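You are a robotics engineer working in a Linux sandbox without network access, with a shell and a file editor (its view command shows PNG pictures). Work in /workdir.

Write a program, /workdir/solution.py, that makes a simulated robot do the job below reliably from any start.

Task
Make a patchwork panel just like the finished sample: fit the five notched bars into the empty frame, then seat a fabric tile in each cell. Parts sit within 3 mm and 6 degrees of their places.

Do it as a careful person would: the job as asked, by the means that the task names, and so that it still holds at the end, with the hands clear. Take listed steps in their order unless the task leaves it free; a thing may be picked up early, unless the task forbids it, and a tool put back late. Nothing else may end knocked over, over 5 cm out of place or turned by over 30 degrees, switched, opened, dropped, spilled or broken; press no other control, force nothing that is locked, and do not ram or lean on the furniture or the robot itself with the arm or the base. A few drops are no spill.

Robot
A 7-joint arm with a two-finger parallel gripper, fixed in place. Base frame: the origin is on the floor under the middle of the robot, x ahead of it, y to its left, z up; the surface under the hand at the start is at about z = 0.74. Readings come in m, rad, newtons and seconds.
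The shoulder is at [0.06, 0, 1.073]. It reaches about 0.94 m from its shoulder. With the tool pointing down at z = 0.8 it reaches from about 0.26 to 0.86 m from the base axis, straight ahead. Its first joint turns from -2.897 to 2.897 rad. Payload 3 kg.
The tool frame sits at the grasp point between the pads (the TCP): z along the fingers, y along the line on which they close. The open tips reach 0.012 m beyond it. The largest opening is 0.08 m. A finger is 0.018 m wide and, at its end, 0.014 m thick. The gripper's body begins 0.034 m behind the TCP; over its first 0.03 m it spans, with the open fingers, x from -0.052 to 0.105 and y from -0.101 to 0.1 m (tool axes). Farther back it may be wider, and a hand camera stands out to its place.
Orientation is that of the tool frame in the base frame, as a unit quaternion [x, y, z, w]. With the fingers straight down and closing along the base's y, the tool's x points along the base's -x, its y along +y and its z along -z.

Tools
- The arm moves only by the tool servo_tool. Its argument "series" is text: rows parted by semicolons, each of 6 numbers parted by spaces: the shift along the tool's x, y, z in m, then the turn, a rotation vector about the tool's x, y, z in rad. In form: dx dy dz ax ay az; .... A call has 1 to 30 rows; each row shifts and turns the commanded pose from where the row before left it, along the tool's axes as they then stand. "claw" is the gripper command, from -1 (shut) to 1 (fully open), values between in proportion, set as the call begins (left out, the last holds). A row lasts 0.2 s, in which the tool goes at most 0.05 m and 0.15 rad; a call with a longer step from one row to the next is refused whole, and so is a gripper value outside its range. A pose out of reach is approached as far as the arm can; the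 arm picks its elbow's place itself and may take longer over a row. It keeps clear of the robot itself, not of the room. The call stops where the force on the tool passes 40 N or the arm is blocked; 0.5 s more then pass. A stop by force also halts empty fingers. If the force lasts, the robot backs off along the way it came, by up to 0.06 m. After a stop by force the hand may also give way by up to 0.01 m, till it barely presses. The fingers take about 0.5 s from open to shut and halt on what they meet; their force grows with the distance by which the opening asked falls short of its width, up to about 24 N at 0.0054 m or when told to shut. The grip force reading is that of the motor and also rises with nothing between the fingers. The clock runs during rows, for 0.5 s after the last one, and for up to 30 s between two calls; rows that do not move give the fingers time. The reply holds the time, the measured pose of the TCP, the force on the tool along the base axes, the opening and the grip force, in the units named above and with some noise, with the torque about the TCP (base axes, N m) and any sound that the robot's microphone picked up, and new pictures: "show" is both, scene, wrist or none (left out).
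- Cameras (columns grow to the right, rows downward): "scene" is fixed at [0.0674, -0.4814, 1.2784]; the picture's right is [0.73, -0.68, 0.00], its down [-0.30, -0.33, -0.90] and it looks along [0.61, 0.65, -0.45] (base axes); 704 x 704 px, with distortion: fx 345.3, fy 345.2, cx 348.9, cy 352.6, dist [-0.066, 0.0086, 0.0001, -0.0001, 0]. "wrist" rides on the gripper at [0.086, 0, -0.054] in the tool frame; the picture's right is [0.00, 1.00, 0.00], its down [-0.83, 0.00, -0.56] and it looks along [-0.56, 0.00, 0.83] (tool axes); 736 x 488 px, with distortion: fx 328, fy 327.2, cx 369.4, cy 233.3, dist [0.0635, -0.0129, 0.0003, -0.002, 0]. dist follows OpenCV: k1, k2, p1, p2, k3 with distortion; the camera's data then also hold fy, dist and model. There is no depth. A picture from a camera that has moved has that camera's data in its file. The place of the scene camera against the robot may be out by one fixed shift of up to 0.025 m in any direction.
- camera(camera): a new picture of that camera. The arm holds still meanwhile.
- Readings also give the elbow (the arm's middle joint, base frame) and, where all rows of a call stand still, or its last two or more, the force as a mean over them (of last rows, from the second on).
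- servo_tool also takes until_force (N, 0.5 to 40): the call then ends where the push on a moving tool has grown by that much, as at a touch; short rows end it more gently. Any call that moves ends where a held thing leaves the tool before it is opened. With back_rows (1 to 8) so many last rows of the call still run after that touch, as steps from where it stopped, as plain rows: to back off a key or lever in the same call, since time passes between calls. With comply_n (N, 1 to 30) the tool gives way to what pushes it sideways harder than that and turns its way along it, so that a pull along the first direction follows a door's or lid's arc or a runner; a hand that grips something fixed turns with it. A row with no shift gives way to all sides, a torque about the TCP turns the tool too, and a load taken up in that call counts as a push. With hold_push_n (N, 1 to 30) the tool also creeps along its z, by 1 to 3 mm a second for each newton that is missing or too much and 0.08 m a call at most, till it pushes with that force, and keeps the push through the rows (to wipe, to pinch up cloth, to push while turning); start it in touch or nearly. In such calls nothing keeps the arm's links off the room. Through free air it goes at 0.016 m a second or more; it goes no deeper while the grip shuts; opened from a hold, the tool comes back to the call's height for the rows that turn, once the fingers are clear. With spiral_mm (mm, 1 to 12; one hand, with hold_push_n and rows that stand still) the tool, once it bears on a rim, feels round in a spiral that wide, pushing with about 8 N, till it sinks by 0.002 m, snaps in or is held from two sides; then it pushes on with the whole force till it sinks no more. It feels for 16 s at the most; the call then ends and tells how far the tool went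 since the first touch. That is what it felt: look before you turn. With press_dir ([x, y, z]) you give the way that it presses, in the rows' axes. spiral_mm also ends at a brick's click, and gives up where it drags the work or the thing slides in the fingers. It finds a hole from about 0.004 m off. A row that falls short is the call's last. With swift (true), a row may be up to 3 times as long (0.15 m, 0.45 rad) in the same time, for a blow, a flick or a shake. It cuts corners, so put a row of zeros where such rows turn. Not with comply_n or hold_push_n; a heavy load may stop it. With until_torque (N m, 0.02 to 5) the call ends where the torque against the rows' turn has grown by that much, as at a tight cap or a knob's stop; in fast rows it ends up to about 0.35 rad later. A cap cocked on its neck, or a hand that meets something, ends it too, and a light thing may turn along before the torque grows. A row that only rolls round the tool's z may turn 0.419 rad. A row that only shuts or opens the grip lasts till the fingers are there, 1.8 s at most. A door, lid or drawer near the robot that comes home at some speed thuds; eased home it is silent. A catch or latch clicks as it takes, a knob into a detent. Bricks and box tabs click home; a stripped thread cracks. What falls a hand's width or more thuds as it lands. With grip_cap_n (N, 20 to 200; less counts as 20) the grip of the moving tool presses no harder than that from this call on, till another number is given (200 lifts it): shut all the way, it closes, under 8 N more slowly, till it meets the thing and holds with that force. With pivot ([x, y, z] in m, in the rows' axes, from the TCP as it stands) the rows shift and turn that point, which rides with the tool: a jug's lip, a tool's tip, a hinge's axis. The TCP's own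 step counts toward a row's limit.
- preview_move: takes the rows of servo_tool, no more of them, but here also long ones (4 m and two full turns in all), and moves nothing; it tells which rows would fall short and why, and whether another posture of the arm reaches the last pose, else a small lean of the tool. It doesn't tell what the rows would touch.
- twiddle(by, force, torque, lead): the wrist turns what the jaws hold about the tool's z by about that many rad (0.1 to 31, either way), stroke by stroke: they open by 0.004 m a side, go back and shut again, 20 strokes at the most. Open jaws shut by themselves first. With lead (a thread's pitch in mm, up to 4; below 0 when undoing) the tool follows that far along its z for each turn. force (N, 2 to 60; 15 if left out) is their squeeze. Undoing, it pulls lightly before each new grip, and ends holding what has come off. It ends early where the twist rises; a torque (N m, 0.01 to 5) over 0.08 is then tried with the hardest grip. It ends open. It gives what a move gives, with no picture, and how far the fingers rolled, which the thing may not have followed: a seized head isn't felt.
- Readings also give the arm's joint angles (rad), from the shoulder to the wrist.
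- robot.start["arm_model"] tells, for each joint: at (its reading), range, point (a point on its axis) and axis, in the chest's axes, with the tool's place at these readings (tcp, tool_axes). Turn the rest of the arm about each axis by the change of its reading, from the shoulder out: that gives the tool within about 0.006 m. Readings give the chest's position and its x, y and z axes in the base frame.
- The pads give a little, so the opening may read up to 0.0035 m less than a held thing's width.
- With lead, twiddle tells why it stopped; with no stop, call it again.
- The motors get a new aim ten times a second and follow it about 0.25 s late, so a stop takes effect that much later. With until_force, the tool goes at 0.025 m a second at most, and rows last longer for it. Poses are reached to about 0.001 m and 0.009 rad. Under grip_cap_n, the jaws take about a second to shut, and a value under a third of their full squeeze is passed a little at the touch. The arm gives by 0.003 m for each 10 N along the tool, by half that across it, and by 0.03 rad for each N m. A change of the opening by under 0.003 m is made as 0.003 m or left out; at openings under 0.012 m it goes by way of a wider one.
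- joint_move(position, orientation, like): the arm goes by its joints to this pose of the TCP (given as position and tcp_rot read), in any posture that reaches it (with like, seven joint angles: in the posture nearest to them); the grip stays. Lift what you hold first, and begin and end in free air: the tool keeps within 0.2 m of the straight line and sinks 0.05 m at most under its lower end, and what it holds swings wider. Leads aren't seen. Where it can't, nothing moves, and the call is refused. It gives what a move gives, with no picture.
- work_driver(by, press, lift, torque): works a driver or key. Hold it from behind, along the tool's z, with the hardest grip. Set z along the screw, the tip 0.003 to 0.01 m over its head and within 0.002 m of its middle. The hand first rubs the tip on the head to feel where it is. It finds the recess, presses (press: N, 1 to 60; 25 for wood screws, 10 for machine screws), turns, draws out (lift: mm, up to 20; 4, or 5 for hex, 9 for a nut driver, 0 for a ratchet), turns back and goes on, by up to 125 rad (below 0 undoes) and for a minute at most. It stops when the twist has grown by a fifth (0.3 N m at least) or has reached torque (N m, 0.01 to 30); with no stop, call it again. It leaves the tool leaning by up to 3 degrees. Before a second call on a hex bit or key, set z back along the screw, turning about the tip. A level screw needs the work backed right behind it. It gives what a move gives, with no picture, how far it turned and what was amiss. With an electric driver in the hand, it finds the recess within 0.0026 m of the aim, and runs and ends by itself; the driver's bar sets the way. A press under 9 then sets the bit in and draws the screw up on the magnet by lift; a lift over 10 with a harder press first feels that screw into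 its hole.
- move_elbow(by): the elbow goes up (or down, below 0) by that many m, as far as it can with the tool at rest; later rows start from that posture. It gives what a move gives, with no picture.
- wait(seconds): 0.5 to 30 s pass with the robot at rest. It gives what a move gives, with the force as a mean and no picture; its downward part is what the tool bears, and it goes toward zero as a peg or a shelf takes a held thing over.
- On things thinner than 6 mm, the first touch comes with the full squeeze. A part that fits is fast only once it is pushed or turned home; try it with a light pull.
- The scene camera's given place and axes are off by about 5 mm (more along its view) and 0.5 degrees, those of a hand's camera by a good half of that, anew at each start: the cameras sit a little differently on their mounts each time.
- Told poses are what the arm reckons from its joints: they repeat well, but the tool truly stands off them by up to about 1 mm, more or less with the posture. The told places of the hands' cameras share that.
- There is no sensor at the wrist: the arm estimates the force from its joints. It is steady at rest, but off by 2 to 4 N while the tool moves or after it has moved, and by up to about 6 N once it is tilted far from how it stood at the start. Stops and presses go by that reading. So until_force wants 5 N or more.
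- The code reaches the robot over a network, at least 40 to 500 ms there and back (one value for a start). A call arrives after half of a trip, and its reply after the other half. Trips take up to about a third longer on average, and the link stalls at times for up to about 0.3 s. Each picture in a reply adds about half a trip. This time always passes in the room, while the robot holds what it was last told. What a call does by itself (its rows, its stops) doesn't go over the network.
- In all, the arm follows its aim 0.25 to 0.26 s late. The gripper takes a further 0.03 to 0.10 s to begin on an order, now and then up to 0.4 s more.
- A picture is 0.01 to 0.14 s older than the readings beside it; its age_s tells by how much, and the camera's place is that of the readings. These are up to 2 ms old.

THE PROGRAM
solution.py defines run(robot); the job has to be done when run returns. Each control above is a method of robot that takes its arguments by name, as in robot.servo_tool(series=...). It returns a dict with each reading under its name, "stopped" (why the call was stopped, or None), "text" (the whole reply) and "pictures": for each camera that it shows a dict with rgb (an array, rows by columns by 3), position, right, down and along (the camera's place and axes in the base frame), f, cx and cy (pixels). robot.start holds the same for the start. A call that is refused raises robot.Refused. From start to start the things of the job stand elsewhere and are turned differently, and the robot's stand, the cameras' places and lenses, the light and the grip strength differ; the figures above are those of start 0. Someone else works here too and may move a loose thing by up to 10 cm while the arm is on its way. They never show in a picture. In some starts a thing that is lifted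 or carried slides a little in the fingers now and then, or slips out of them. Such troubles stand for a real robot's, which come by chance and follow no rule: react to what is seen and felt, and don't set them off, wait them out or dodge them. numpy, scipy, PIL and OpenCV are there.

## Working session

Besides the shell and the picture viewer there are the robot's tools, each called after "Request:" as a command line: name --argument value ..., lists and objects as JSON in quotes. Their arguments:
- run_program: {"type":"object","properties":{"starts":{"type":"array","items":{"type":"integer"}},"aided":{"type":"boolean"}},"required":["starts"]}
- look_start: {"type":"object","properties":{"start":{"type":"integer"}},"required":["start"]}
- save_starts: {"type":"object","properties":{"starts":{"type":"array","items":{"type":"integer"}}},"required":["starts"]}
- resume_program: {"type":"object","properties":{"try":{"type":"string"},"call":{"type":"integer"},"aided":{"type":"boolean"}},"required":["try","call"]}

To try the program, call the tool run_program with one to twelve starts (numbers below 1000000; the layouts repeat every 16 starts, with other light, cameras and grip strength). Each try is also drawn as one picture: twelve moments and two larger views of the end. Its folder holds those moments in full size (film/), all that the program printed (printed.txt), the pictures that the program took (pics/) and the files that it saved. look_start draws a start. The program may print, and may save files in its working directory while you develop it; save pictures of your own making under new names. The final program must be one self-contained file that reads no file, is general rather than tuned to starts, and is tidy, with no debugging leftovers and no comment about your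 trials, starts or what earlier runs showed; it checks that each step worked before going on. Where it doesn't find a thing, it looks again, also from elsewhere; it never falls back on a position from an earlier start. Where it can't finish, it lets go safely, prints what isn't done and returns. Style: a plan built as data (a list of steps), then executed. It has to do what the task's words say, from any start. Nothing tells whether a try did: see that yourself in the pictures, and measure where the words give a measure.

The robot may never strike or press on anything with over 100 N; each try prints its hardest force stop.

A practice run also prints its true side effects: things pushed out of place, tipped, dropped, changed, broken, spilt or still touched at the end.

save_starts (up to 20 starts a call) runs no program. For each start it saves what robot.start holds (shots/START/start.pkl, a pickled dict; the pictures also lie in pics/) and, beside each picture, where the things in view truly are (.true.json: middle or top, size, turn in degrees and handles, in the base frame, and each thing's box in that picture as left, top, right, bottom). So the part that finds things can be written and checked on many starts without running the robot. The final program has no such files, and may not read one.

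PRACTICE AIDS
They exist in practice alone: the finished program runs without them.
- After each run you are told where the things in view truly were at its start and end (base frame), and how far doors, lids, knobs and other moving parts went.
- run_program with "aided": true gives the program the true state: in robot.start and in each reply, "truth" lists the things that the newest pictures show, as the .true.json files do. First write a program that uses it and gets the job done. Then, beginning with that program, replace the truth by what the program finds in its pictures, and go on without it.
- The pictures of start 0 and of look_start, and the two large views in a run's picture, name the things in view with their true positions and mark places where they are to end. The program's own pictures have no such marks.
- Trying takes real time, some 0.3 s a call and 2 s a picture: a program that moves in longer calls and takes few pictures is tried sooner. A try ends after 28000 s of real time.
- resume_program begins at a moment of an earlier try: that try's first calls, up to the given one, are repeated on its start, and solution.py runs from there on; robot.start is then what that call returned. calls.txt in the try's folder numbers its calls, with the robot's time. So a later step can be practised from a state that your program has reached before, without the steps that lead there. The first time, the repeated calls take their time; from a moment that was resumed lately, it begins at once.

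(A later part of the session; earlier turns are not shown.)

```bash
cd /workdir && cat src/f_arm.py src/g_grips.py
```

```text
# ----------------------------------------------------------------------- arm

SHOULDER = np.array([0.06, 0.0, 1.073])
ARM_SPAN, WRIST_LENGTH, WRIST_OFFSET = 0.7194, 0.207, 0.088
TURN_RANGE = np.radians([-105, 198])
DOWN = pose(rotation=np.diag([-1.0, 1.0, -1.0]))
# Paces: the longest shift and turn in one row.
FAST, STEADY, SLOW, TOUCH = (0.045, 0.14), (0.021, 0.07), (0.004, 0.02), (0.002, 0.02)
FULL_OPENING, FINGER_TIP = 0.08, 0.012
MARGIN = 0.013


def hand_pose(position, yaw, lean=0.0, roll=0.0):
    """Fingers down and the camera looking toward yaw; a lean tips the fingers to the camera's side."""
    return pose(position, Rotation.from_euler("ZYX", [yaw, lean, roll]).as_matrix()) @ DOWN


def to_polar(tool):
    """Radius, bearing, height, turn against the bearing, lean and roll."""
    x, y = tool[:2, 3] - SHOULDER[:2]
    yaw, lean, roll = Rotation.from_matrix((tool @ DOWN)[:3, :3]).as_euler("ZYX")
    bearing, middle = np.arctan2(y, x), TURN_RANGE.mean()
    return np.array([np.hypot(x, y), bearing, tool[2, 3], wrap(yaw - bearing - middle) + middle, lean, roll])


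def from_polar(polar):
    radius, bearing, z, turn, lean, roll = polar
    return hand_pose((SHOULDER[0] + radius * np.cos(bearing), radius * np.sin(bearing), z), bearing + turn, lean, roll)


def raised(matrix, height):
    return pose((0, 0, height)) @ matrix


def spare_reach(tool):
    """How much farther the arm could stretch with the hand turned like this."""
    wrist, along = tool[:3, 3] - WRIST_LENGTH * tool[:3, 2] - SHOULDER, tool[:3, 2]
    return ARM_SPAN - np.hypot(wrist @ along, np.linalg.norm(np.cross(wrist, along)) - WRIST_OFFSET)


def reachable(tool, spare=0.004):
    if spare_reach(tool) < spare:
        return False
    radius, _, _, turn, _, _ = to_polar(tool)
    return radius > 0.2 and TURN_RANGE[0] < turn < TURN_RANGE[1]


def hand_boxes(opening):
    return Boxes.joined([finger_boxes(opening), HAND.grown(0.004)])


def clearance(tools, carried, obstacles):
    """The least gap between what rides on the tool and the obstacles or the table."""
    boxes = Boxes.joined([carried.moved(tool) for tool in tools])
    return min(boxes.lattice()[..., 2].min() - TABLE_Z, boxes.gaps(obstacles).min(initial=1))


class Arm:
    """Moves the tool through poses in the base frame and keeps the latest readings."""

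    def __init__(self, robot):
        self.robot, self.reply = robot, robot.start
        self.aim = self.tool
        self.opening = self.width

    @property
    def tool(self):
        return tool_pose(self.reply)

    @property
    def width(self):
        return self.reply["gripper_width"]

    def servo(self, rows, **options):
        series = "; ".join(" ".join(f"{number:.6f}" for number in row) for row in rows)
        self.reply = self.robot.servo_tool(series=series, **options)
        return self.reply["stopped"] or "out of reach" in self.reply["text"]

    def follow(self, goals, pace=FAST, rest=0, **options):
        """Go straight from pose to pose; returns False if the move was cut short."""
        poses = [self.aim]
        for goal in goals:
            start, step = poses[-1], pose_twist(inverse(poses[-1]) @ goal)
            count = int(np.ceil(max(np.linalg.norm(step[:3]) / pace[0], np.linalg.norm(step[3:]) / pace[1], 1e-9)))
            poses += [start @ twist_pose(step * (k + 1) / count) for k in range(count)]
        rows = [pose_twist(inverse(a) @ b) for a, b in zip(poses, poses[1:])] + [np.zeros(6)] * rest
        for first in range(0, len(rows), 30):
            if self.servo(rows[first:first + 30], **options):
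                self.aim = self.tool
                return False
        self.aim = poses[-1]
        return True

    def move(self, *goals, pace=FAST, **options):
        if not self.follow(goals, pace, **options):
            raise Trouble(f"the arm was stopped: {self.reply['stopped'] or 'out of reach'}")

    def settle(self, goal, shift=0.0007, turn=0.008):
        """Trim the aim until the measured pose is near the goal."""
        for _ in range(3):
            error = pose_twist(inverse(self.tool) @ goal)
            if np.linalg.norm(error[:3]) < shift and np.linalg.norm(error[3:]) < turn:
                break
            self.move(self.aim @ twist_pose(error), pace=STEADY, rest=1)

    def set_opening(self, opening):
        self.opening = opening
        self.servo([np.zeros(6)] * 2, claw=2 * opening / FULL_OPENING - 1)

    def rise(self, carried, obstacles):
        """Go straight up until what rides on the tool is clear of everything."""
        height = next((height for height in np.arange(0, 0.2, 0.005)
                       if clearance([raised(self.aim, height)], carried, obstacles) > MARGIN), 0)
        if height:
            self.move(raised(self.aim, height), pace=SLOW)

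    def travel(self, goal, carried, obstacles, pace):
        """Rise, cross above everything in the way, and come down on the goal."""
        self.rise(carried, obstacles)
        margin = np.clip(clearance([goal], carried, obstacles) - 0.001, 0, MARGIN)
        start, end = to_polar(self.aim), to_polar(goal)
        for lift, radius in itertools.product((0, 0.02, 0.05, 0.1, 0.17, 0.24), (0.9, 0.74, 0.62)):
            corners = np.array([start, start, end, end])
            corners[:, 2] = max(start[2], end[2], min(start[2], end[2]) + lift)
            corners[1:3, 0] = np.minimum(corners[1:3, 0], radius)
            route = []
            for a, b in zip(corners, corners[1:]):
                change = abs(b - a)
                count = np.ceil(max(np.hypot(change[0], change[1] * max(a[0], b[0])) / 0.04,
                                    (abs((b - a)[1] + (b - a)[3]) + change[4] + change[5]) / 0.13))
                route += [from_polar(polar) for polar in np.linspace(a, b, int(count), endpoint=False)]
            route.append(from_polar(corners[-1]))
            if min(map(spare_reach, route)) > 0.001 and clearance(route, carried, obstacles) > margin:
                self.move(*route, goal, pace=pace, rest=1)
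                if abs(self.reply["joint angles"][2]) > 0.5:
                    self.reply = self.robot.move_elbow(by=0.3)
                    self.aim = self.tool
                return
        raise Trouble("no free way there")


# --------------------------------------------------------------------- grips

# A way to take a part: the tool's pose seen from the part before and after the
# jaws close (they may draw the part in and turn it), and how far they open.
Grip = namedtuple("Grip", "before after opening")
HOVER = 0.05


def grip_width(part):
    return BAR_WIDTH if part.is_bar else TILE_SIDE


def release_opening(part):
    return grip_width(part) + (0.01 if part.is_bar else 0.0055)


def turns(count):
    return [flat_pose(0, 0, 0, 2 * np.pi * k / count) for k in range(count)]


def symmetries(kind):
    """The turns after which a part looks as before."""
    return turns(2 if kind in BAR_LENGTH else 1 if kind == "two-colour" else 4)


def fitting_grips(part):
    """Upright grips by which the part can go straight into the frame, the safest first."""
    places = {"long": [(0, 0, 0.015)], "short": [(-0.005, 0, 0.015)]}.get(part.kind, [(0, 0, 0.02), (0, 0, 0.0265)])
    for place, room in itertools.product(places, (0.016, 0.008)):
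        hands = [turn @ hand_pose(place, 0) for turn in turns(2 if part.is_bar else 4)]
        yield [Grip(hand, hand, grip_width(part) + room) for hand in hands]


def fetching_grips(part):
    """Grips for a part that lies far off or hemmed in, the least awkward first."""
    if part.is_bar:
        places, drags = np.linspace(-1, 1, 13) * (BAR_LENGTH[part.kind] / 2 - 0.015), np.linspace(-0.026, 0.026, 5)
    else:
        places, drags = np.linspace(-0.012, 0.012, 3), np.linspace(-0.01, 0.01, 3)
    options = grid(places, drags, np.radians(np.arange(-24, 43, 6)), np.radians(np.arange(-48, 49, 8)))
    for place, drag, lean, swing in options[np.argsort(abs(options) @ (1 / places[-1], 0.7 / drags[-1], 1, 4))]:
        height = 0.012 * np.cos(lean) + 0.009 * abs(np.sin(lean)) + (0.002 if part.is_bar else 0.005)
        opening = min(grip_width(part) + 0.016 + 0.04 * abs(swing) + 2 * abs(drag), FULL_OPENING)
        hand = hand_pose((0, 0, height), 0, lean)
        for turn in turns(2 if part.is_bar else 4):
            yield Grip(turn @ flat_pose(place, 0, 0, swing) @ flat_pose(0, drag, 0) @ hand,
                       turn @ flat_pose(place, 0, 0) @ hand, opening)


def can_take(part, grip, obstacles):
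    """Whether the arm gets there, the open fingers have room, and the part can follow the closing jaws."""
    tool = part.pose @ grip.before
    if not (reachable(tool) and reachable(raised(tool, HOVER))):
        return False
    if finger_boxes(grip.opening).moved(grip.before).gaps(part.shape.boxes).min() < 0.003:
        return False
    if clearance([raised(tool, height) for height in (0, 0.02, HOVER)], hand_boxes(grip.opening), obstacles) < 0.0015:
        return False
    slide = pose_twist(grip.before @ inverse(grip.after))
    return np.allclose(slide, 0) or all(
        part.shape.boxes.moved(part.pose @ twist_pose(share * slide)).gaps(obstacles).min(initial=1) > 0.001
        for share in np.linspace(0.2, 1, 9))


def release_height(part, tool, obstacles):
    """How far above the tool's pose the fingers have room to open."""
    boxes = hand_boxes(release_opening(part))
    return next((height for height in np.arange(0, 0.03, 0.0005)
                 if clearance([raised(tool, height)], boxes, obstacles) > 0.0008), 0.03)


def misfit(part, actual, wanted):
    """How far the part's corners are off: sideways at the most, and the height of each."""
    corners = part.shape.boxes.lattice().reshape(-1, 3)
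    offsets = apply(actual, corners) - apply(wanted, corners)
    return np.hypot(offsets[:, 0], offsets[:, 1]).max(), offsets[:, 2]
```

```bash
cd /workdir && cat src/h_work.py src/i_plan.py
```

```text
# ---------------------------------------------------------------------- work

# Poses that show the sample and the whole table: radius, bearing, height, turn, lean.
SURVEY = [(0.47, 38, 1.01, 0, 26), (0.47, 2, 1.01, 0, 26), (0.55, 2, 1.07, 0, -22), (0.47, -34, 1.01, 0, 26),
          (0.67, -32, 1.01, 180, 30), (0.67, -10, 1.01, 180, 30), (0.67, 14, 1.01, 180, 30), (0.67, 38, 1.01, 180, 30)]
MOUTH = FRAME_HEIGHT - FRAME_FLOOR + 0.003


class Worker:
    """The eye, the arm and what they know of the table."""

    def __init__(self, robot):
        self.robot, self.arm, self.eye, self.scene = robot, Arm(robot), Eye(robot.start), Scene()
        self.held = None
        self.stock = Counter(("easel", "frame"))

    @property
    def frame(self):
        frames = self.scene.all_of("frame")
        if not frames:
            raise Trouble("the frame is not in sight")
        return frames[0]

    def obstacles(self, *left_out):
        return boxes_of(self.scene.besides(*left_out))

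    def carried(self):
        load = [self.held.shape.boxes.moved(self.held.pose)] if self.held else []
        return Boxes.joined([hand_boxes(self.arm.width), *load])

    def travel(self, goal):
        self.arm.travel(goal, self.carried(), self.obstacles(), STEADY if self.held else FAST)

    def effort(self, goal, start=None):
        start = self.arm.aim if start is None else start
        change = to_polar(goal) - to_polar(start)
        return abs(change[1] + change[3]) + np.linalg.norm(goal[:3, 3] - start[:3, 3]) / 0.3

    # ---- looking

    def picture(self):
        """Take a picture; a held part is measured in it, and then screened off."""
        self.arm.servo([np.zeros(6)], show="wrist")
        view = View(self.arm.reply, self.eye)
        if self.held:
            self.measure_held(view)
            view.fingers = Boxes.joined([view.fingers, self.held.shape.boxes.moved(self.held.pose).grown(0.001)])
        return view

    def survey(self):
        views = []
        for radius, bearing, z, turn, lean in SURVEY:
            self.travel(from_polar([radius, np.radians(bearing), z, np.radians(turn), np.radians(lean), 0]))
            views.append(self.picture())
        return views

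    def lookouts(self, point, height):
        """Free poses from which the camera, this far above the point, looks down on it."""
        obstacles = self.obstacles()
        for yaw, lean in itertools.product(np.radians(np.arange(0, 360, 30)), np.radians([15, 30])):
            tool = hand_pose(point, yaw, lean)
            camera = tool @ self.eye.mount
            sight = camera[:3, :3] @ (0, -0.1, 1)
            tool[:3, 3] += point + sight * height / sight[2] - camera[:3, 3]
            if reachable(tool, 0.02) and clearance([tool], self.carried(), obstacles) > 0.02:
                yield tool

    def calibrate(self, views):
        """Look at the frame from all round, to learn how the camera sits on the hand."""
        tools = sorted(self.lookouts(self.frame.pose[:3, 3], 0.19), key=lambda tool: -to_polar(tool)[3])
        views = self.scene.facing(self.frame, views)
        for index in np.linspace(0, len(tools) - 1, min(4, len(tools))).round().astype(int):
            self.travel(tools[index])
            views.append(self.picture())
        calibrate_mount(self.eye, self.frame, views, self.obstacles(self.frame))
        return views

    def explore(self):
        """Find everything on the table."""
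        views = self.survey()
        self.eye.learn_tint(views)
        self.scene.bodies.clear()
        for kind in ("easel", "frame"):
            if not self.scene.discover(kind, views):
                raise Trouble(f"the {kind} was not found")
        views = list(dict.fromkeys(views + self.calibrate(views)))
        self.scene.bodies.clear()
        self.scene.update(views)

    def read_sample(self):
        """Returns {(column, row): (kind of tile, its seat in the frame)}."""
        easel, pattern = self.scene.all_of("easel")[0], {}
        for distance, aside in ((0.27, 0), (0.33, 0.05), (0.33, -0.05)):
            self.travel(easel.pose @ hand_pose((0.09 - distance, aside, 0.24), 0, -np.radians(25)))
            view = self.picture()
            fit_pose(easel, view, NOTHING, ANYWHERE / 2, 0.012)
            panel = easel.pose @ PANEL_ON_EASEL
            for cell in itertools.product(range(COLUMNS), range(ROWS)):
                kind, matrix = read_tile(panel @ cell_pose(*cell), [view])
                if kind:
                    pattern.setdefault(cell, (kind, inverse(panel) @ matrix))
            if len(pattern) == COLUMNS * ROWS:
                return pattern
        raise Trouble("the sample could not be read")

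    def missing(self):
        return self.stock - Counter(body.kind for body in self.scene.bodies)

    def take_stock(self, spot):
        """While anything is missing, look for it: round the spot first, then all over the table."""
        if self.missing():
            for tool in sorted(self.lookouts(np.r_[spot, TABLE_Z], 0.27), key=self.effort)[:1]:
                self.travel(tool)
                self.scene.update([self.picture()])
        if self.missing():
            self.scene.update(self.survey())

    def measure_held(self, view):
        """Find where the part sits in the fingers now: it may have slid, tipped or jammed askew."""
        part, others = self.held, self.obstacles()
        axes, start = abs(part.pose[:3, :3].T), part.pose
        leeway = np.r_[axes @ (0.005, 0.001, 0.002), axes @ (0.004, 0.05, 0.01)]
        skew = max(self.arm.width + 0.0005 - grip_width(part), 0) / 0.022
        skews = (0, skew, -skew) if skew > 0.02 else [0]
        trials = []
        for slide, tip, skew in grid((0, -0.008, 0.008), (0, -0.1, 0.1, -0.2, 0.2, -0.35, 0.35, -0.5, 0.5), skews):
            part.pose = twist_pose(np.array([slide, 0, 0, 0, tip, 0])) @ start @ flat_pose(0, 0, 0, skew)
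            evidence = search_pose(part, view, others, np.r_[axes @ (0.005, 0.001, 0.006), axes @ (0, 0.06, 0)])
            trials.append((evidence, refine_pose(part, view, others, leeway * (1 + 20 * abs(skew))), part.pose))
            if trials[0][1] > 0.8:
                break
        _, share, matrix = max(trials, key=lambda trial: trial[0] * trial[1])
        part.pose, part.last_view = (matrix, view) if share > 0.55 else (start, None)

    def measure_frame(self, view):
        frame = Body("frame", self.frame.pose)
        if fit_pose(frame, view, self.obstacles(self.frame), NEAR_TABLE, shift=0.004, turn=0.02) < 0.5:
            self.scene.bodies.remove(self.frame)
            raise Trouble("the frame is not where it was")
        self.scene.set_frame(levelled(frame.pose, TABLE_Z))
        return frame.pose

    def sight(self, seat):
        """Measure the held part and the frame in one picture; returns the part's pose and its seat's."""
        view = self.picture()
        if not self.holding():
            raise Trouble("the part has slipped out")
        if self.held.last_view is not view:
            raise Trouble("the part cannot be made out in the fingers")
        return self.held.pose_in(view), self.measure_frame(view) @ seat

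    # ---- handling

    def holding(self):
        return self.held is not None and self.arm.opening == 0 and self.arm.width > grip_width(self.held) - 0.004

    def pick(self, part, grip):
        """Take the part and lift it."""
        arm = self.arm
        self.travel(raised(part.pose @ grip.before, HOVER + 0.01))
        arm.set_opening(grip.opening)
        view = self.picture()
        self.scene.update([view])
        if part not in self.scene.bodies or part.last_view is not view:
            self.scene.bodies = self.scene.besides(part)
            raise Trouble("the part is not where it was")
        if not can_take(part, grip, self.obstacles(part)):
            raise Trouble("there is no room for the fingers")
        arm.move(raised(part.pose @ grip.before, 0.024), rest=1)
        arm.settle(raised(part.pose @ grip.before, 0.024))
        arm.move(raised(arm.aim, -0.024), pace=SLOW, until_force=10)
        arm.set_opening(0)
        if not 0.75 < arm.width / grip_width(part) < 1.2:
            arm.set_opening(grip.opening)
            raise Trouble("the fingers did not close on the part")
        part.pose, part.held, self.held = inverse(grip.after), True, part
        arm.move(raised(arm.aim, 0.012), pace=SLOW)
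        arm.move(raised(arm.aim, HOVER - 0.012), pace=STEADY)
        self.picture()

    def let_go(self, opening):
        """Open the fingers and rise clear of the part; returns it."""
        part, self.held = self.held, None
        part.pose, part.held = self.arm.tool @ part.pose, False
        self.arm.set_opening(opening)
        self.arm.move(raised(self.arm.aim, 0.012), pace=SLOW)
        self.arm.move(raised(self.arm.aim, HOVER), pace=STEADY)
        return part

    def parking_places(self):
        """Free places for the held part within easy reach, the handiest first."""
        part, obstacles = self.held, self.obstacles()
        heading = yaw_of(self.arm.aim @ part.pose)
        places = [flat_pose(x, y, TABLE_Z, heading + turn)
                  for x, y, turn in grid(np.arange(0.36, 0.8, 0.025), np.arange(-0.42, 0.43, 0.025), np.radians(np.arange(-90, 91, 30)))
                  if 0.36 < np.hypot(x - SHOULDER[0], y) < 0.72]
        for place in sorted(places, key=lambda place: self.effort(place @ inverse(part.pose))):
            if self.can_park(place, obstacles):
                yield place

    def can_park(self, place, obstacles):
        part, tool = self.held, place @ inverse(self.held.pose)
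        boxes = part.shape.boxes.moved(place)
        return (boxes.lattice()[..., 0].min() > 0.3 and reachable(tool) and boxes.gaps(obstacles).min(initial=1) > 0.028
                and hand_boxes(grip_width(part) + 0.016).moved(tool).gaps(obstacles).min(initial=1) > 0.008)

    def park(self):
        """Set the held part down on a free spot of the table."""
        part, arm = self.held, self.arm
        for _ in range(3):
            place = next(self.parking_places(), None)
            if place is None:
                break
            self.travel(raised(place @ inverse(part.pose), HOVER))
            self.scene.update([self.picture()])
            if self.can_park(place, self.obstacles()):
                tool = place @ inverse(part.pose)
                arm.move(raised(tool, 0.008), pace=STEADY)
                arm.follow([raised(tool, -0.002)], TOUCH, until_force=6)
                self.let_go(grip_width(part) + 0.016).pose = place
                return
        raise Trouble("there is no free spot for the part")

    def way_in(self, part, seat):
        """The best grip and turn of the seat by which the part can be fitted from where it lies, if any."""
        obstacles = self.obstacles(part)
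        for grips in fitting_grips(part):
            ways = []
            for grip, turn in itertools.product(grips, symmetries(part.kind)):
                start, end = part.pose @ grip.before, self.frame.pose @ seat @ turn @ grip.after
                if reachable(end) and can_take(part, grip, obstacles):
                    height = release_height(part, end, obstacles)
                    if height < BAR_HEIGHT - 0.0025:
                        ways.append((500 * height + self.effort(start) + self.effort(end, start), grip, seat @ turn))
            if ways:
                return min(ways, key=lambda way: way[0])[1:]
        return None

    def fetch(self, part):
        """Bring a part that is out of upright reach, or hemmed in, to a free spot."""
        obstacles = self.obstacles(part)
        grip = next((grip for grip in fetching_grips(part) if can_take(part, grip, obstacles)), None)
        if grip is None:
            raise Trouble("the part cannot be reached")
        self.pick(part, grip)
        self.park()

    def line_up(self, seat):
        """Bring the held part to just above its seat."""
        arm = self.arm
        for gain in (1, 0.7, 0.6, 0.5):
            actual, wanted = self.sight(seat)
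            aside, heights = misfit(self.held, actual, raised(wanted, MOUTH))
            if aside < 0.0006 and abs(heights).max() < 0.002:
                break
            step = pose_twist(inverse(actual) @ raised(wanted, MOUTH))
            arm.move(arm.aim @ self.held.pose @ twist_pose(gain * step) @ inverse(self.held.pose), pace=SLOW, until_force=10)

    def insert(self, seat):
        """Lower the held part into its seat as far as the fingers can follow, and let go."""
        part, arm = self.held, self.arm
        self.travel(raised(self.frame.pose @ seat @ inverse(part.pose), HOVER - FRAME_FLOOR))
        for force in (10, 13, 16, 16):
            self.line_up(seat)
            tool = self.frame.pose @ seat @ inverse(part.pose)
            height = release_height(part, tool, self.obstacles())
            arm.follow([raised(arm.aim, tool[2, 3] + height - arm.tool[2, 3])], TOUCH, until_force=force)
            aside, heights = misfit(part, *self.sight(seat))
            if aside < 0.003 and heights.max() < height + 0.0025:
                self.let_go(release_opening(part)).seat = seat
                self.scene.set_frame(self.frame.pose)
                return
            arm.move(raised(arm.aim, MOUTH + 0.002 - heights.min()), pace=SLOW)
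        raise Trouble("the part does not go in")

    def press(self, part):
        """Press the part home with the shut fingers; returns how far it then stands proud."""
        arm, top = self.arm, BAR_HEIGHT if part.is_bar else TILE_HEIGHT
        tool = hand_pose(part.pose[:3, 3] + (top + FINGER_TIP) * UP, yaw_of(arm.aim @ DOWN))
        arm.set_opening(0)
        arm.move(raised(tool, 0.016), pace=STEADY)
        arm.follow([raised(tool, -0.005)], TOUCH, until_force=9)
        proud = arm.tool[2, 3] - tool[2, 3]
        arm.move(raised(tool, HOVER), pace=STEADY)
        return proud

    def recover(self):
        """After trouble: find whatever has gone astray, and get the hand free."""
        spot = self.arm.tool[:2, 3]
        if self.held and not self.holding():
            self.scene.bodies, self.held = self.scene.besides(self.held), None
        self.arm.rise(self.carried(), self.obstacles())
        self.take_stock(spot)
        if self.held:
            self.park()

    def fit(self, kind, seat):
        """Put a part of this kind into this seat of the frame."""
        loose = [part for part in self.scene.all_of(kind) if part.seat is None]
        if not loose:
            raise Trouble("no such part is in sight")
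        part = min(loose, key=lambda part: np.hypot(*(part.xy - SHOULDER[:2])))
        if not self.way_in(part, seat):
            self.fetch(part)
        way = self.way_in(part, seat)
        if not way:
            raise Trouble("the part cannot be brought to its seat")
        self.pick(part, way[0])
        self.insert(way[1])
        if self.press(part) > 0.002:
            print("NOT SEATED")


# ---------------------------------------------------------------------- plan

Step = namedtuple("Step", "name kind seat")
ATTEMPTS = 5


def make_plan(pattern):
    """Long bars, short bars across them, then the tiles, in an order that leaves the fingers room."""
    plan = [Step(f"long bar {n}", "long", flat_pose(0, y, FRAME_FLOOR))
            for n, y in enumerate(lattice_lines(ROWS), 1)]
    plan += [Step(f"short bar {n}", "short", flat_pose(x, 0, FRAME_FLOOR, QUARTER))
             for n, x in enumerate(lattice_lines(COLUMNS), 1)]
    for column, row in sorted(pattern, key=lambda cell: (cell[1] % 2, cell[0] % 2)):
        kind, seat = pattern[column, row]
        plan.append(Step(f"{kind} tile in row {row + 1}, column {column + 1}", kind, seat))
    return plan


def persist(worker, name, action, *arguments):
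    """Do the action, and after any trouble set things straight and try again."""
    for attempt in range(ATTEMPTS):
        try:
            if attempt:
                worker.recover()
            return action(*arguments)
        except Trouble as trouble:
            print(f"{name}: {trouble}")
    raise Trouble(f"gave up on: {name}")


def run(robot):
    worker = Worker(robot)
    persist(worker, "finding the parts", worker.explore)
    plan = make_plan(persist(worker, "reading the sample", worker.read_sample))
    worker.stock.update(step.kind for step in plan)
    for step in plan:
        persist(worker, step.name, worker.fit, step.kind, step.seat)
    worker.travel(min(worker.lookouts(worker.frame.pose[:3, 3], 0.25), key=worker.effort))
    worker.picture()
```

```bash
cd /workdir; cat dev/hook.py dev/build.sh dev/sum.sh dev/sub.py dev/replay.py dev/probe.py dev/pics.py dev/data.py dev/layouts.py dev/t7.py
```

```text
# ---- development logging (not part of the final program)
import pickle as _pickle, traceback as _tb, time as _time
_run = run
_lines = []
_depth = [0]
def _show(m):
    return '[%.1f %.1f %.1f | %.0f %.0f %.0f]' % tuple(pose_twist(m) * 1000)
def _short(a):
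    if isinstance(a, Body): return '%s(%.3f %.3f %.3f %.0f)' % (a.kind, *a.pose[:3, 3], np.degrees(yaw_of(a.pose)))
    if isinstance(a, Grip): return 'grip(%s o%.0f s%.0f l%.0f)' % (np.round(a.before[:3, 3] * 1000), a.opening * 1000, np.degrees(yaw_of(a.before @ inverse(a.after))), np.degrees(np.arcsin(a.before[2, 0])))
    if isinstance(a, (str, bool, np.bool_)): return str(a)
    if isinstance(a, float): return '%.2f' % a
    return ''
def note(*a):
    _lines.append('%4d %s%s' % (len(LOG) - 1 if isinstance(LOG, list) else LOG.i, ' ' * _depth[0], ' '.join(map(str, a))))
    if ECHO: _print(_lines[-1])
ECHO = False
_print = print
def print(*a):
    note('!!', *a)
def _wrap(owner, name, after=None, before=True):
    f = owner[name] if isinstance(owner, dict) else getattr(owner, name, None)
    if f is None: return
    def g(*a, **k):
        if before: note(name, *filter(None, map(_short, a)))
        _depth[0] += 1
        try: r = f(*a, **k)
        finally: _depth[0] -= 1
        if after:
            t = after(r, *a)
            if t: note(name, '->', t)
        return r
    if isinstance(owner, dict): owner[name] = g
    else: setattr(owner, name, g)
for _n in ('fit', 'fetch', 'pick', 'park', 'insert', 'let_go', 'recover', 'take_stock', 'survey', 'explore', 'inspect'): _wrap(Worker, _n)
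_shares = []
_wrap(globals(), 'refine_pose', lambda r, *a: _shares.append((r, a[0])), False)
_wrap(Worker, 'sight', lambda r, w, *a: '%.2f %.2f %s hand %s F%s' % (_shares[-2][0], _shares[-1][0], _show(inverse(r[1]) @ r[0]), _show(inverse(w._took) @ w.held.pose), w.arm.reply['force']), False)
def _took(r, w, *a):
    if getattr(w, '_part', None) is not w.held or w._call != w._picks: w._took, w._part, w._call = w.held.pose, w.held, w._picks; return '%.2f w%.1f %s' % (_shares[-1][0], w.arm.width * 1000, _show(inverse(w._nominal) @ w.held.pose))
_wrap(Worker, 'measure_held', _took, False)
_pick = Worker.pick
def _pick2(w, part, grip):
    w._picks = getattr(w, '_picks', 0) + 1; w._nominal = inverse(grip.after)
    return _pick(w, part, grip)
Worker.pick = _pick2
_wrap(Worker, 'press', lambda r, *a: '%.1f' % (r * 1000), False)
_update = Scene.update
def _update2(s, views):
    old = list(s.bodies); _update(s, views)
    gone, new = [b for b in old if b not in s.bodies], [b for b in s.bodies if b not in old]
    if gone or new: note('update gone', *map(_short, gone), 'new', *map(_short, new))
Scene.update = _update2
class _Logged:
    def __init__(s, robot):
        s._r = robot; s.start = robot.start; s.Refused = robot.Refused; s.log = [("start", {}, robot.start)]
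    def __getattr__(s, name):
        def call(**k):
            try: r = getattr(s._r, name)(**k)
            except s._r.Refused as e:
                s.log.append((name, k, {"refused": str(e)})); raise
            s.log.append((name, k, r))
            if r['stopped']: note('STOP', r['stopped'].replace('the force on the tool changed by as much as was asked', 'touch').split(';')[0][:80], r['force'], r['gripper_width'])
            return r
        return call
def _pack(log):
    out = []
    for n, k, r in log:
        if r.get('pictures'):
            r = dict(r, pictures={c: dict(p, rgb=cv2.imencode('.png', np.asarray(p['rgb']), [cv2.IMWRITE_PNG_COMPRESSION, 1])[1].tobytes()) for c, p in r['pictures'].items()})
        out.append((n, k, r))
    return out
def run(robot):
    global LOG
    logged = _Logged(robot); LOG = logged.log; t0 = _time.process_time()
    try: _run(logged)
    except Exception: print(_tb.format_exc()[-600:]); _print(_tb.format_exc()[-100:])
    finally:
        note('END clock', LOG[-1][2].get('clock'), 'cpu %.0f' % (_time.process_time() - t0))
        open('trace.txt', 'w').write('\n'.join(_lines) + '\n'); _pickle.dump(_pack(logged.log), open("log.pkl", "wb"))
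#!/bin/bash
# builds solution.py from src; "dev" appends the logging hooks; an extra file may follow
cd /workdir
cat src/*.py > lib.py
cp lib.py solution.py
for f in "$@"; do cat $f >> solution.py; done
python3 -c "import ast;ast.parse(open('solution.py').read())"
#!/bin/bash
# dev/sum.sh RUNNUMBER : troubles of each try
for d in /workdir/runs/$1_*; do echo "== $(basename $d) $(grep -c ' fit ' $d/trace.txt) fits, $(tail -1 $d/trace.txt)"; grep -E '!! ' $d/trace.txt | grep -v Traceback | sed 's/; the commanded.*//; s/the arm was stopped: //' | cut -c1-130 | head -${2:-6}; done
def sub(path, *pairs):
    s=open(path).read()
    for a,b in zip(pairs[::2],pairs[1::2]):
        assert s.count(a)==1,(path,a,s.count(a)); s=s.replace(a,b)
    open(path,'w').write(s)
def between(path, a, b, new):
    s=open(path).read(); i=s.index(a); j=s.index(b,i) if b else len(s)
    open(path,'w').write(s[:i]+new+s[j:])
# python3 dev/replay.py RUNFOLDER [debug]: feeds the logged replies to solution.py; stops where the calls differ
import sys,pickle,importlib.util,numpy as np
import cv2
def loadlog(run):
    L=pickle.load(open(f'/workdir/runs/{run}/log.pkl','rb'))
    for n,k,r in L:
        for p in r.get('pictures',{}).values():
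            if isinstance(p['rgb'],bytes): p['rgb']=cv2.imdecode(np.frombuffer(p['rgb'],'u1'),1)
    return L
class Diverged(BaseException): pass
class Replay:
    class Refused(Exception): pass
    def __init__(s,run,strict=True): s.log=loadlog(run); s.start=s.log[0][2]; s.i=0; s.strict=strict
    def __getattr__(s,name):
        def call(**k):
            s.i+=1
            if s.i>=len(s.log): raise Diverged('end of log')
            n,kk,r=s.log[s.i]
            if n!=name or (s.strict and set(k)!=set(kk)): raise Diverged(f'call {s.i}: {name} {list(k)} vs {n} {list(kk)}')
            if 'refused' in r: raise s.Refused(r['refused'])
            return r
        return call
def load(path='/workdir/solution.py'):
    sp=importlib.util.spec_from_file_location('sol',path); m=importlib.util.module_from_spec(sp); sp.loader.exec_module(m); return m
if __name__=='__main__':
    m=load(); m.ECHO=True; r=Replay(sys.argv[1]); m.LOG=r
    try: getattr(m,'_run',m.run)(r)
    except Diverged as e: print('DIVERGED',e)
# replays a run and hands the worker to a callback after each sight
import sys; sys.path.insert(0,'dev')
import replay as R, numpy as np, cv2
from data import tile_images
def each_sight(run,cb,last=10**9,path='/workdir/solution.py',name='sight'):
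    m=R.load(path); r=R.Replay(run); m.LOG=r; m._print=m.note=lambda *a:None; f=getattr(m.Worker,name)
    def g(w,*a):
        out=f(w,*a); cb(m,w,r.i,out,a)
        if r.i>=last: raise R.Diverged('done')
        return out
    setattr(m.Worker,name,g)
    try: m._run(r)
    except (R.Diverged,m.Trouble) as e: print('stop',e)
def ov(m,view,bodies,sc=3,box=None):
    im=(255*(np.asarray(view.picture['rgb'])/255.)**.7).astype('u1'); im=cv2.resize(im,None,fx=sc,fy=sc,interpolation=cv2.INTER_CUBIC)
    for b in bodies:
        others=m.Boxes.joined([o.shape.boxes.moved(o.pose_in(view)) for o in bodies if o is not b])
        t=m.Trace(b,view,others,lambda j:2); o,f=t.nearest_edges()
        for p,oo,ff in zip(t.pixels,o,f):
            q=(p+0.5)*sc-0.5; cv2.circle(im,(int(q[0]*16),int(q[1]*16)),20,(0,255,0) if ff and abs(oo)<1 else (255,0,255),-1,cv2.LINE_AA,4)
    return im if box is None else im[box[2]*sc:box[3]*sc,box[0]*sc:box[1]*sc]
# python3 dev/pics.py RUN i j k ... [scale] : pictures at (or just before) these calls
import sys; sys.path.insert(0,'dev')
from data import *
L=loadlog(sys.argv[1]); ims=[]; sc=1
for a in sys.argv[2:]:
    if '.' in a: sc=float(a); continue
    i=int(a)
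    while 'wrist' not in L[i][2].get('pictures',{}): i-=1
    im=(255*(np.asarray(L[i][2]['pictures']['wrist']['rgb'])/255.)**.75).astype('u1'); cv2.putText(im,str(i),(5,20),0,.7,(0,255,0),2); ims.append(im)
tile_images(ims,2 if len(ims)<5 else 3,sc=sc)
import sys,glob,pickle; sys.path.insert(0,'/workdir')
from lib import *
np.set_printoptions(precision=4,suppress=True,linewidth=170)
PAL=np.array([(255,0,255),(110,130,150),(70,40,30),(0,170,0),(240,240,220),(220,0,0),(240,200,0),(0,0,200)],'u1')
def survey(s):
    L=pickle.load(open(glob.glob(f'/workdir/runs/00[67]_start{s}/log.pkl')[0],'rb')); T={}
    for r in L:
        for t in r.get('truth',[]): T[(t['name'],tuple(t['centre']))]=t
    eye=Eye(L[0]); V=[View(r,eye) for r in L[1:] if 'wrist' in r['pictures']]
    eye.learn_tint(V[1:])
    return eye,V,list(T.values())
def tile_images(ims,cols,name='/tmp/a.png',sc=1):
    ims=[cv2.resize(i,None,fx=sc,fy=sc,interpolation=cv2.INTER_AREA) if sc!=1 else i for i in ims]
    h=max(i.shape[0] for i in ims);w=max(i.shape[1] for i in ims)
    m=np.zeros(((len(ims)+cols-1)//cols*h,cols*w,3),'u1')
    for k,i in enumerate(ims): m[k//cols*h:k//cols*h+i.shape[0],k%cols*w:k%cols*w+i.shape[1]]=i
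    cv2.imwrite(name,m[...,::-1])

NONE=Boxes.spanning([])
def logviews(run):
    L=pickle.load(open(f'/workdir/runs/{run}/log.pkl','rb')); eye=Eye(L[0])
    return eye,{i:View(r,eye) for i,r in enumerate(L) if 'wrist' in r['pictures']},L
def overlay(view,bodies,screens=NONE,sc=1,gamma=0.7,crop=None):
    im=(255*(np.asarray(view.picture['rgb'])/255.)**gamma).astype('u1')
    im=cv2.resize(im,None,fx=sc,fy=sc,interpolation=cv2.INTER_CUBIC)
    P=[]
    for b in bodies:
        others=Boxes.joined([screens]+[o.shape.boxes.moved(o.pose_in(view)) for o in bodies if o is not b])
        t=Trace(b,view,others,lambda j:2); o,f=t.nearest_edges(); P.append(t.pixels)
        for p,oo,ff in zip(t.pixels,o,f):
            q=(p+0.5)*sc-0.5
            cv2.circle(im,(int(q[0]*16),int(q[1]*16)),14,(0,255,0) if ff and abs(oo)<1 else (255,0,255),-1,cv2.LINE_AA,4)
    if crop is not None:
        P=np.concatenate(P)*sc
        if len(P):
            lo=np.maximum(P.min(0)-crop,0).astype(int); hi=(P.max(0)+crop).astype(int); im=im[lo[1]:hi[1],lo[0]:hi[0]]
    return im
def show(m): 
    t=pose_twist(m); return 'xyz %s rot(mrad) %s'%(np.round(t[:3]*1000,2),np.round(t[3:]*1000,1))

from replay import loadlog
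def runviews(run,mount=None):
    L=loadlog(run); eye=Eye(L[0][2])
    V={i:View(r,eye) for i,(n,k,r) in enumerate(L) if i and 'wrist' in r.get('pictures',{})}
    vs=list(V.values())[:8]; eye.learn_tint(vs)
    sc=Scene(); sc.discover('frame',vs); fr=sc.bodies[0]
    calibrate_mount(eye,fr,sc.facing(fr,vs)+list(V.values())[8:12],NONE)
    return eye,V,L,fr
# true layouts as Bodies (easel and rack from the truth where listed, else from the pictures)
import sys,time,os; sys.path.insert(0,'dev')
from data import *
def layouts():
    if os.path.exists('dev/layouts.pkl'): return {s:[Body(*b) for b in B] for s,B in pickle.load(open('dev/layouts.pkl','rb')).items()}
    out={}
    for s in range(16,32):
        eye,V,T=survey(s); B=[]
        for t in T:
            n=t['name']; c=t['centre']; a=np.radians(t['yaw'])
            k='long' if 'long' in n else 'short' if 'short' in n else 'red' if 'tile' in n else 'frame' if 'empty' in n else 'rack' if 'rest' in n else 'easel'
            P=flat_pose(*c[:2],.755 if k in BAR_LENGTH and c[2]>.76 else .74,a)
            if k=='easel': P=P@flat_pose(0,0,0,QUARTER)@flat_pose(-.092,0,0)
            if not any(np.hypot(*(b.xy-P[:2,3]))<.01 and b.kind==k for b in B): B.append(Body(k,P))
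        out[s%16]=[(b.kind,b.pose) for b in B]
    pickle.dump(out,open('dev/layouts.pkl','wb')); return layouts()
def draw(B,extra=(),sc=420):
    im=np.full((int(1.3*sc),int(1.0*sc),3),255,'u1')
    f=lambda p:np.int32(np.c_[(p[:,0]-.2)*sc,(.7-p[:,1])*sc]*16)
    cv2.circle(im,tuple(f(np.array([[.06,0]]))[0].tolist()),int(.8*sc*16),(200,200,200),1,cv2.LINE_AA,4)
    for b in B:
        for c in b.shape.boxes.moved(b.pose).lattice(): cv2.polylines(im,[cv2.convexHull(f(c))],True,(200,0,0) if b.is_bar else (0,0,0),1,cv2.LINE_AA,4)
    for bx in extra:
        for c in bx.lattice(): cv2.polylines(im,[cv2.convexHull(f(c))],True,(0,160,0),1,cv2.LINE_AA,4)
    return im
if __name__=='__main__':
    A=layouts()
    for s,B in A.items(): print(s,len(B),sorted(Counter(b.kind for b in B).items()))
    tile_images([draw(A[s]) for s in (1,4,5,6,7,8,9,11)],4)
# which grips the planner picks, on the layouts
import sys,time; sys.path.insert(0,'dev')
from layouts import *
ims=[]
for s,B in layouts().items():
    o=[]; t0=time.time(); ex=[]
    for b in sorted(B,key=lambda b:(not b.is_bar,np.hypot(*(b.xy-(.06,0))))):
        if b.kind in ('frame','easel','rack'): continue
        ob=boxes_of([c for c in B if c is not b and not (c.kind==b.kind and np.hypot(*(c.xy-(.06,0)))<np.hypot(*(b.xy-(.06,0)))) and not (c.is_bar and not b.is_bar)])
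        if any(can_take(b,g,ob) for g in fitting_grips(b)): continue
        g=next((g for g in fetching_grips(b) if can_take(b,g,ob)),None)
        if g and (b.is_bar or np.hypot(*(b.xy-(.06,0)))>.85): ex+=[hand_boxes(g.opening).chosen([0,1,6,10]).moved(b.pose@g.before),b.shape.boxes.moved(b.pose@g.before@inverse(g.after))]
        o.append('%s r%.3f '%(b.kind,np.hypot(*(b.xy-(.06,0))))+('NONE' if g is None else 'x%.0f d%.0f s%.0f l%.0f t%.0f'%(1000*np.hypot(*g.after[:2,3]),1000*np.linalg.norm((g.before-g.after)[:3,3]),np.degrees(yaw_of(g.before@inverse(g.after))),np.degrees(to_polar(b.pose@g.before)[4]),np.degrees(to_polar(b.pose@g.before)[3]))))
    print(s,' | '.join(o),'%.1fs'%(time.time()-t0))
    if s in (1,4,5,6,7,8,9,11): ims.append(draw(B,ex))
tile_images(ims,4)
```

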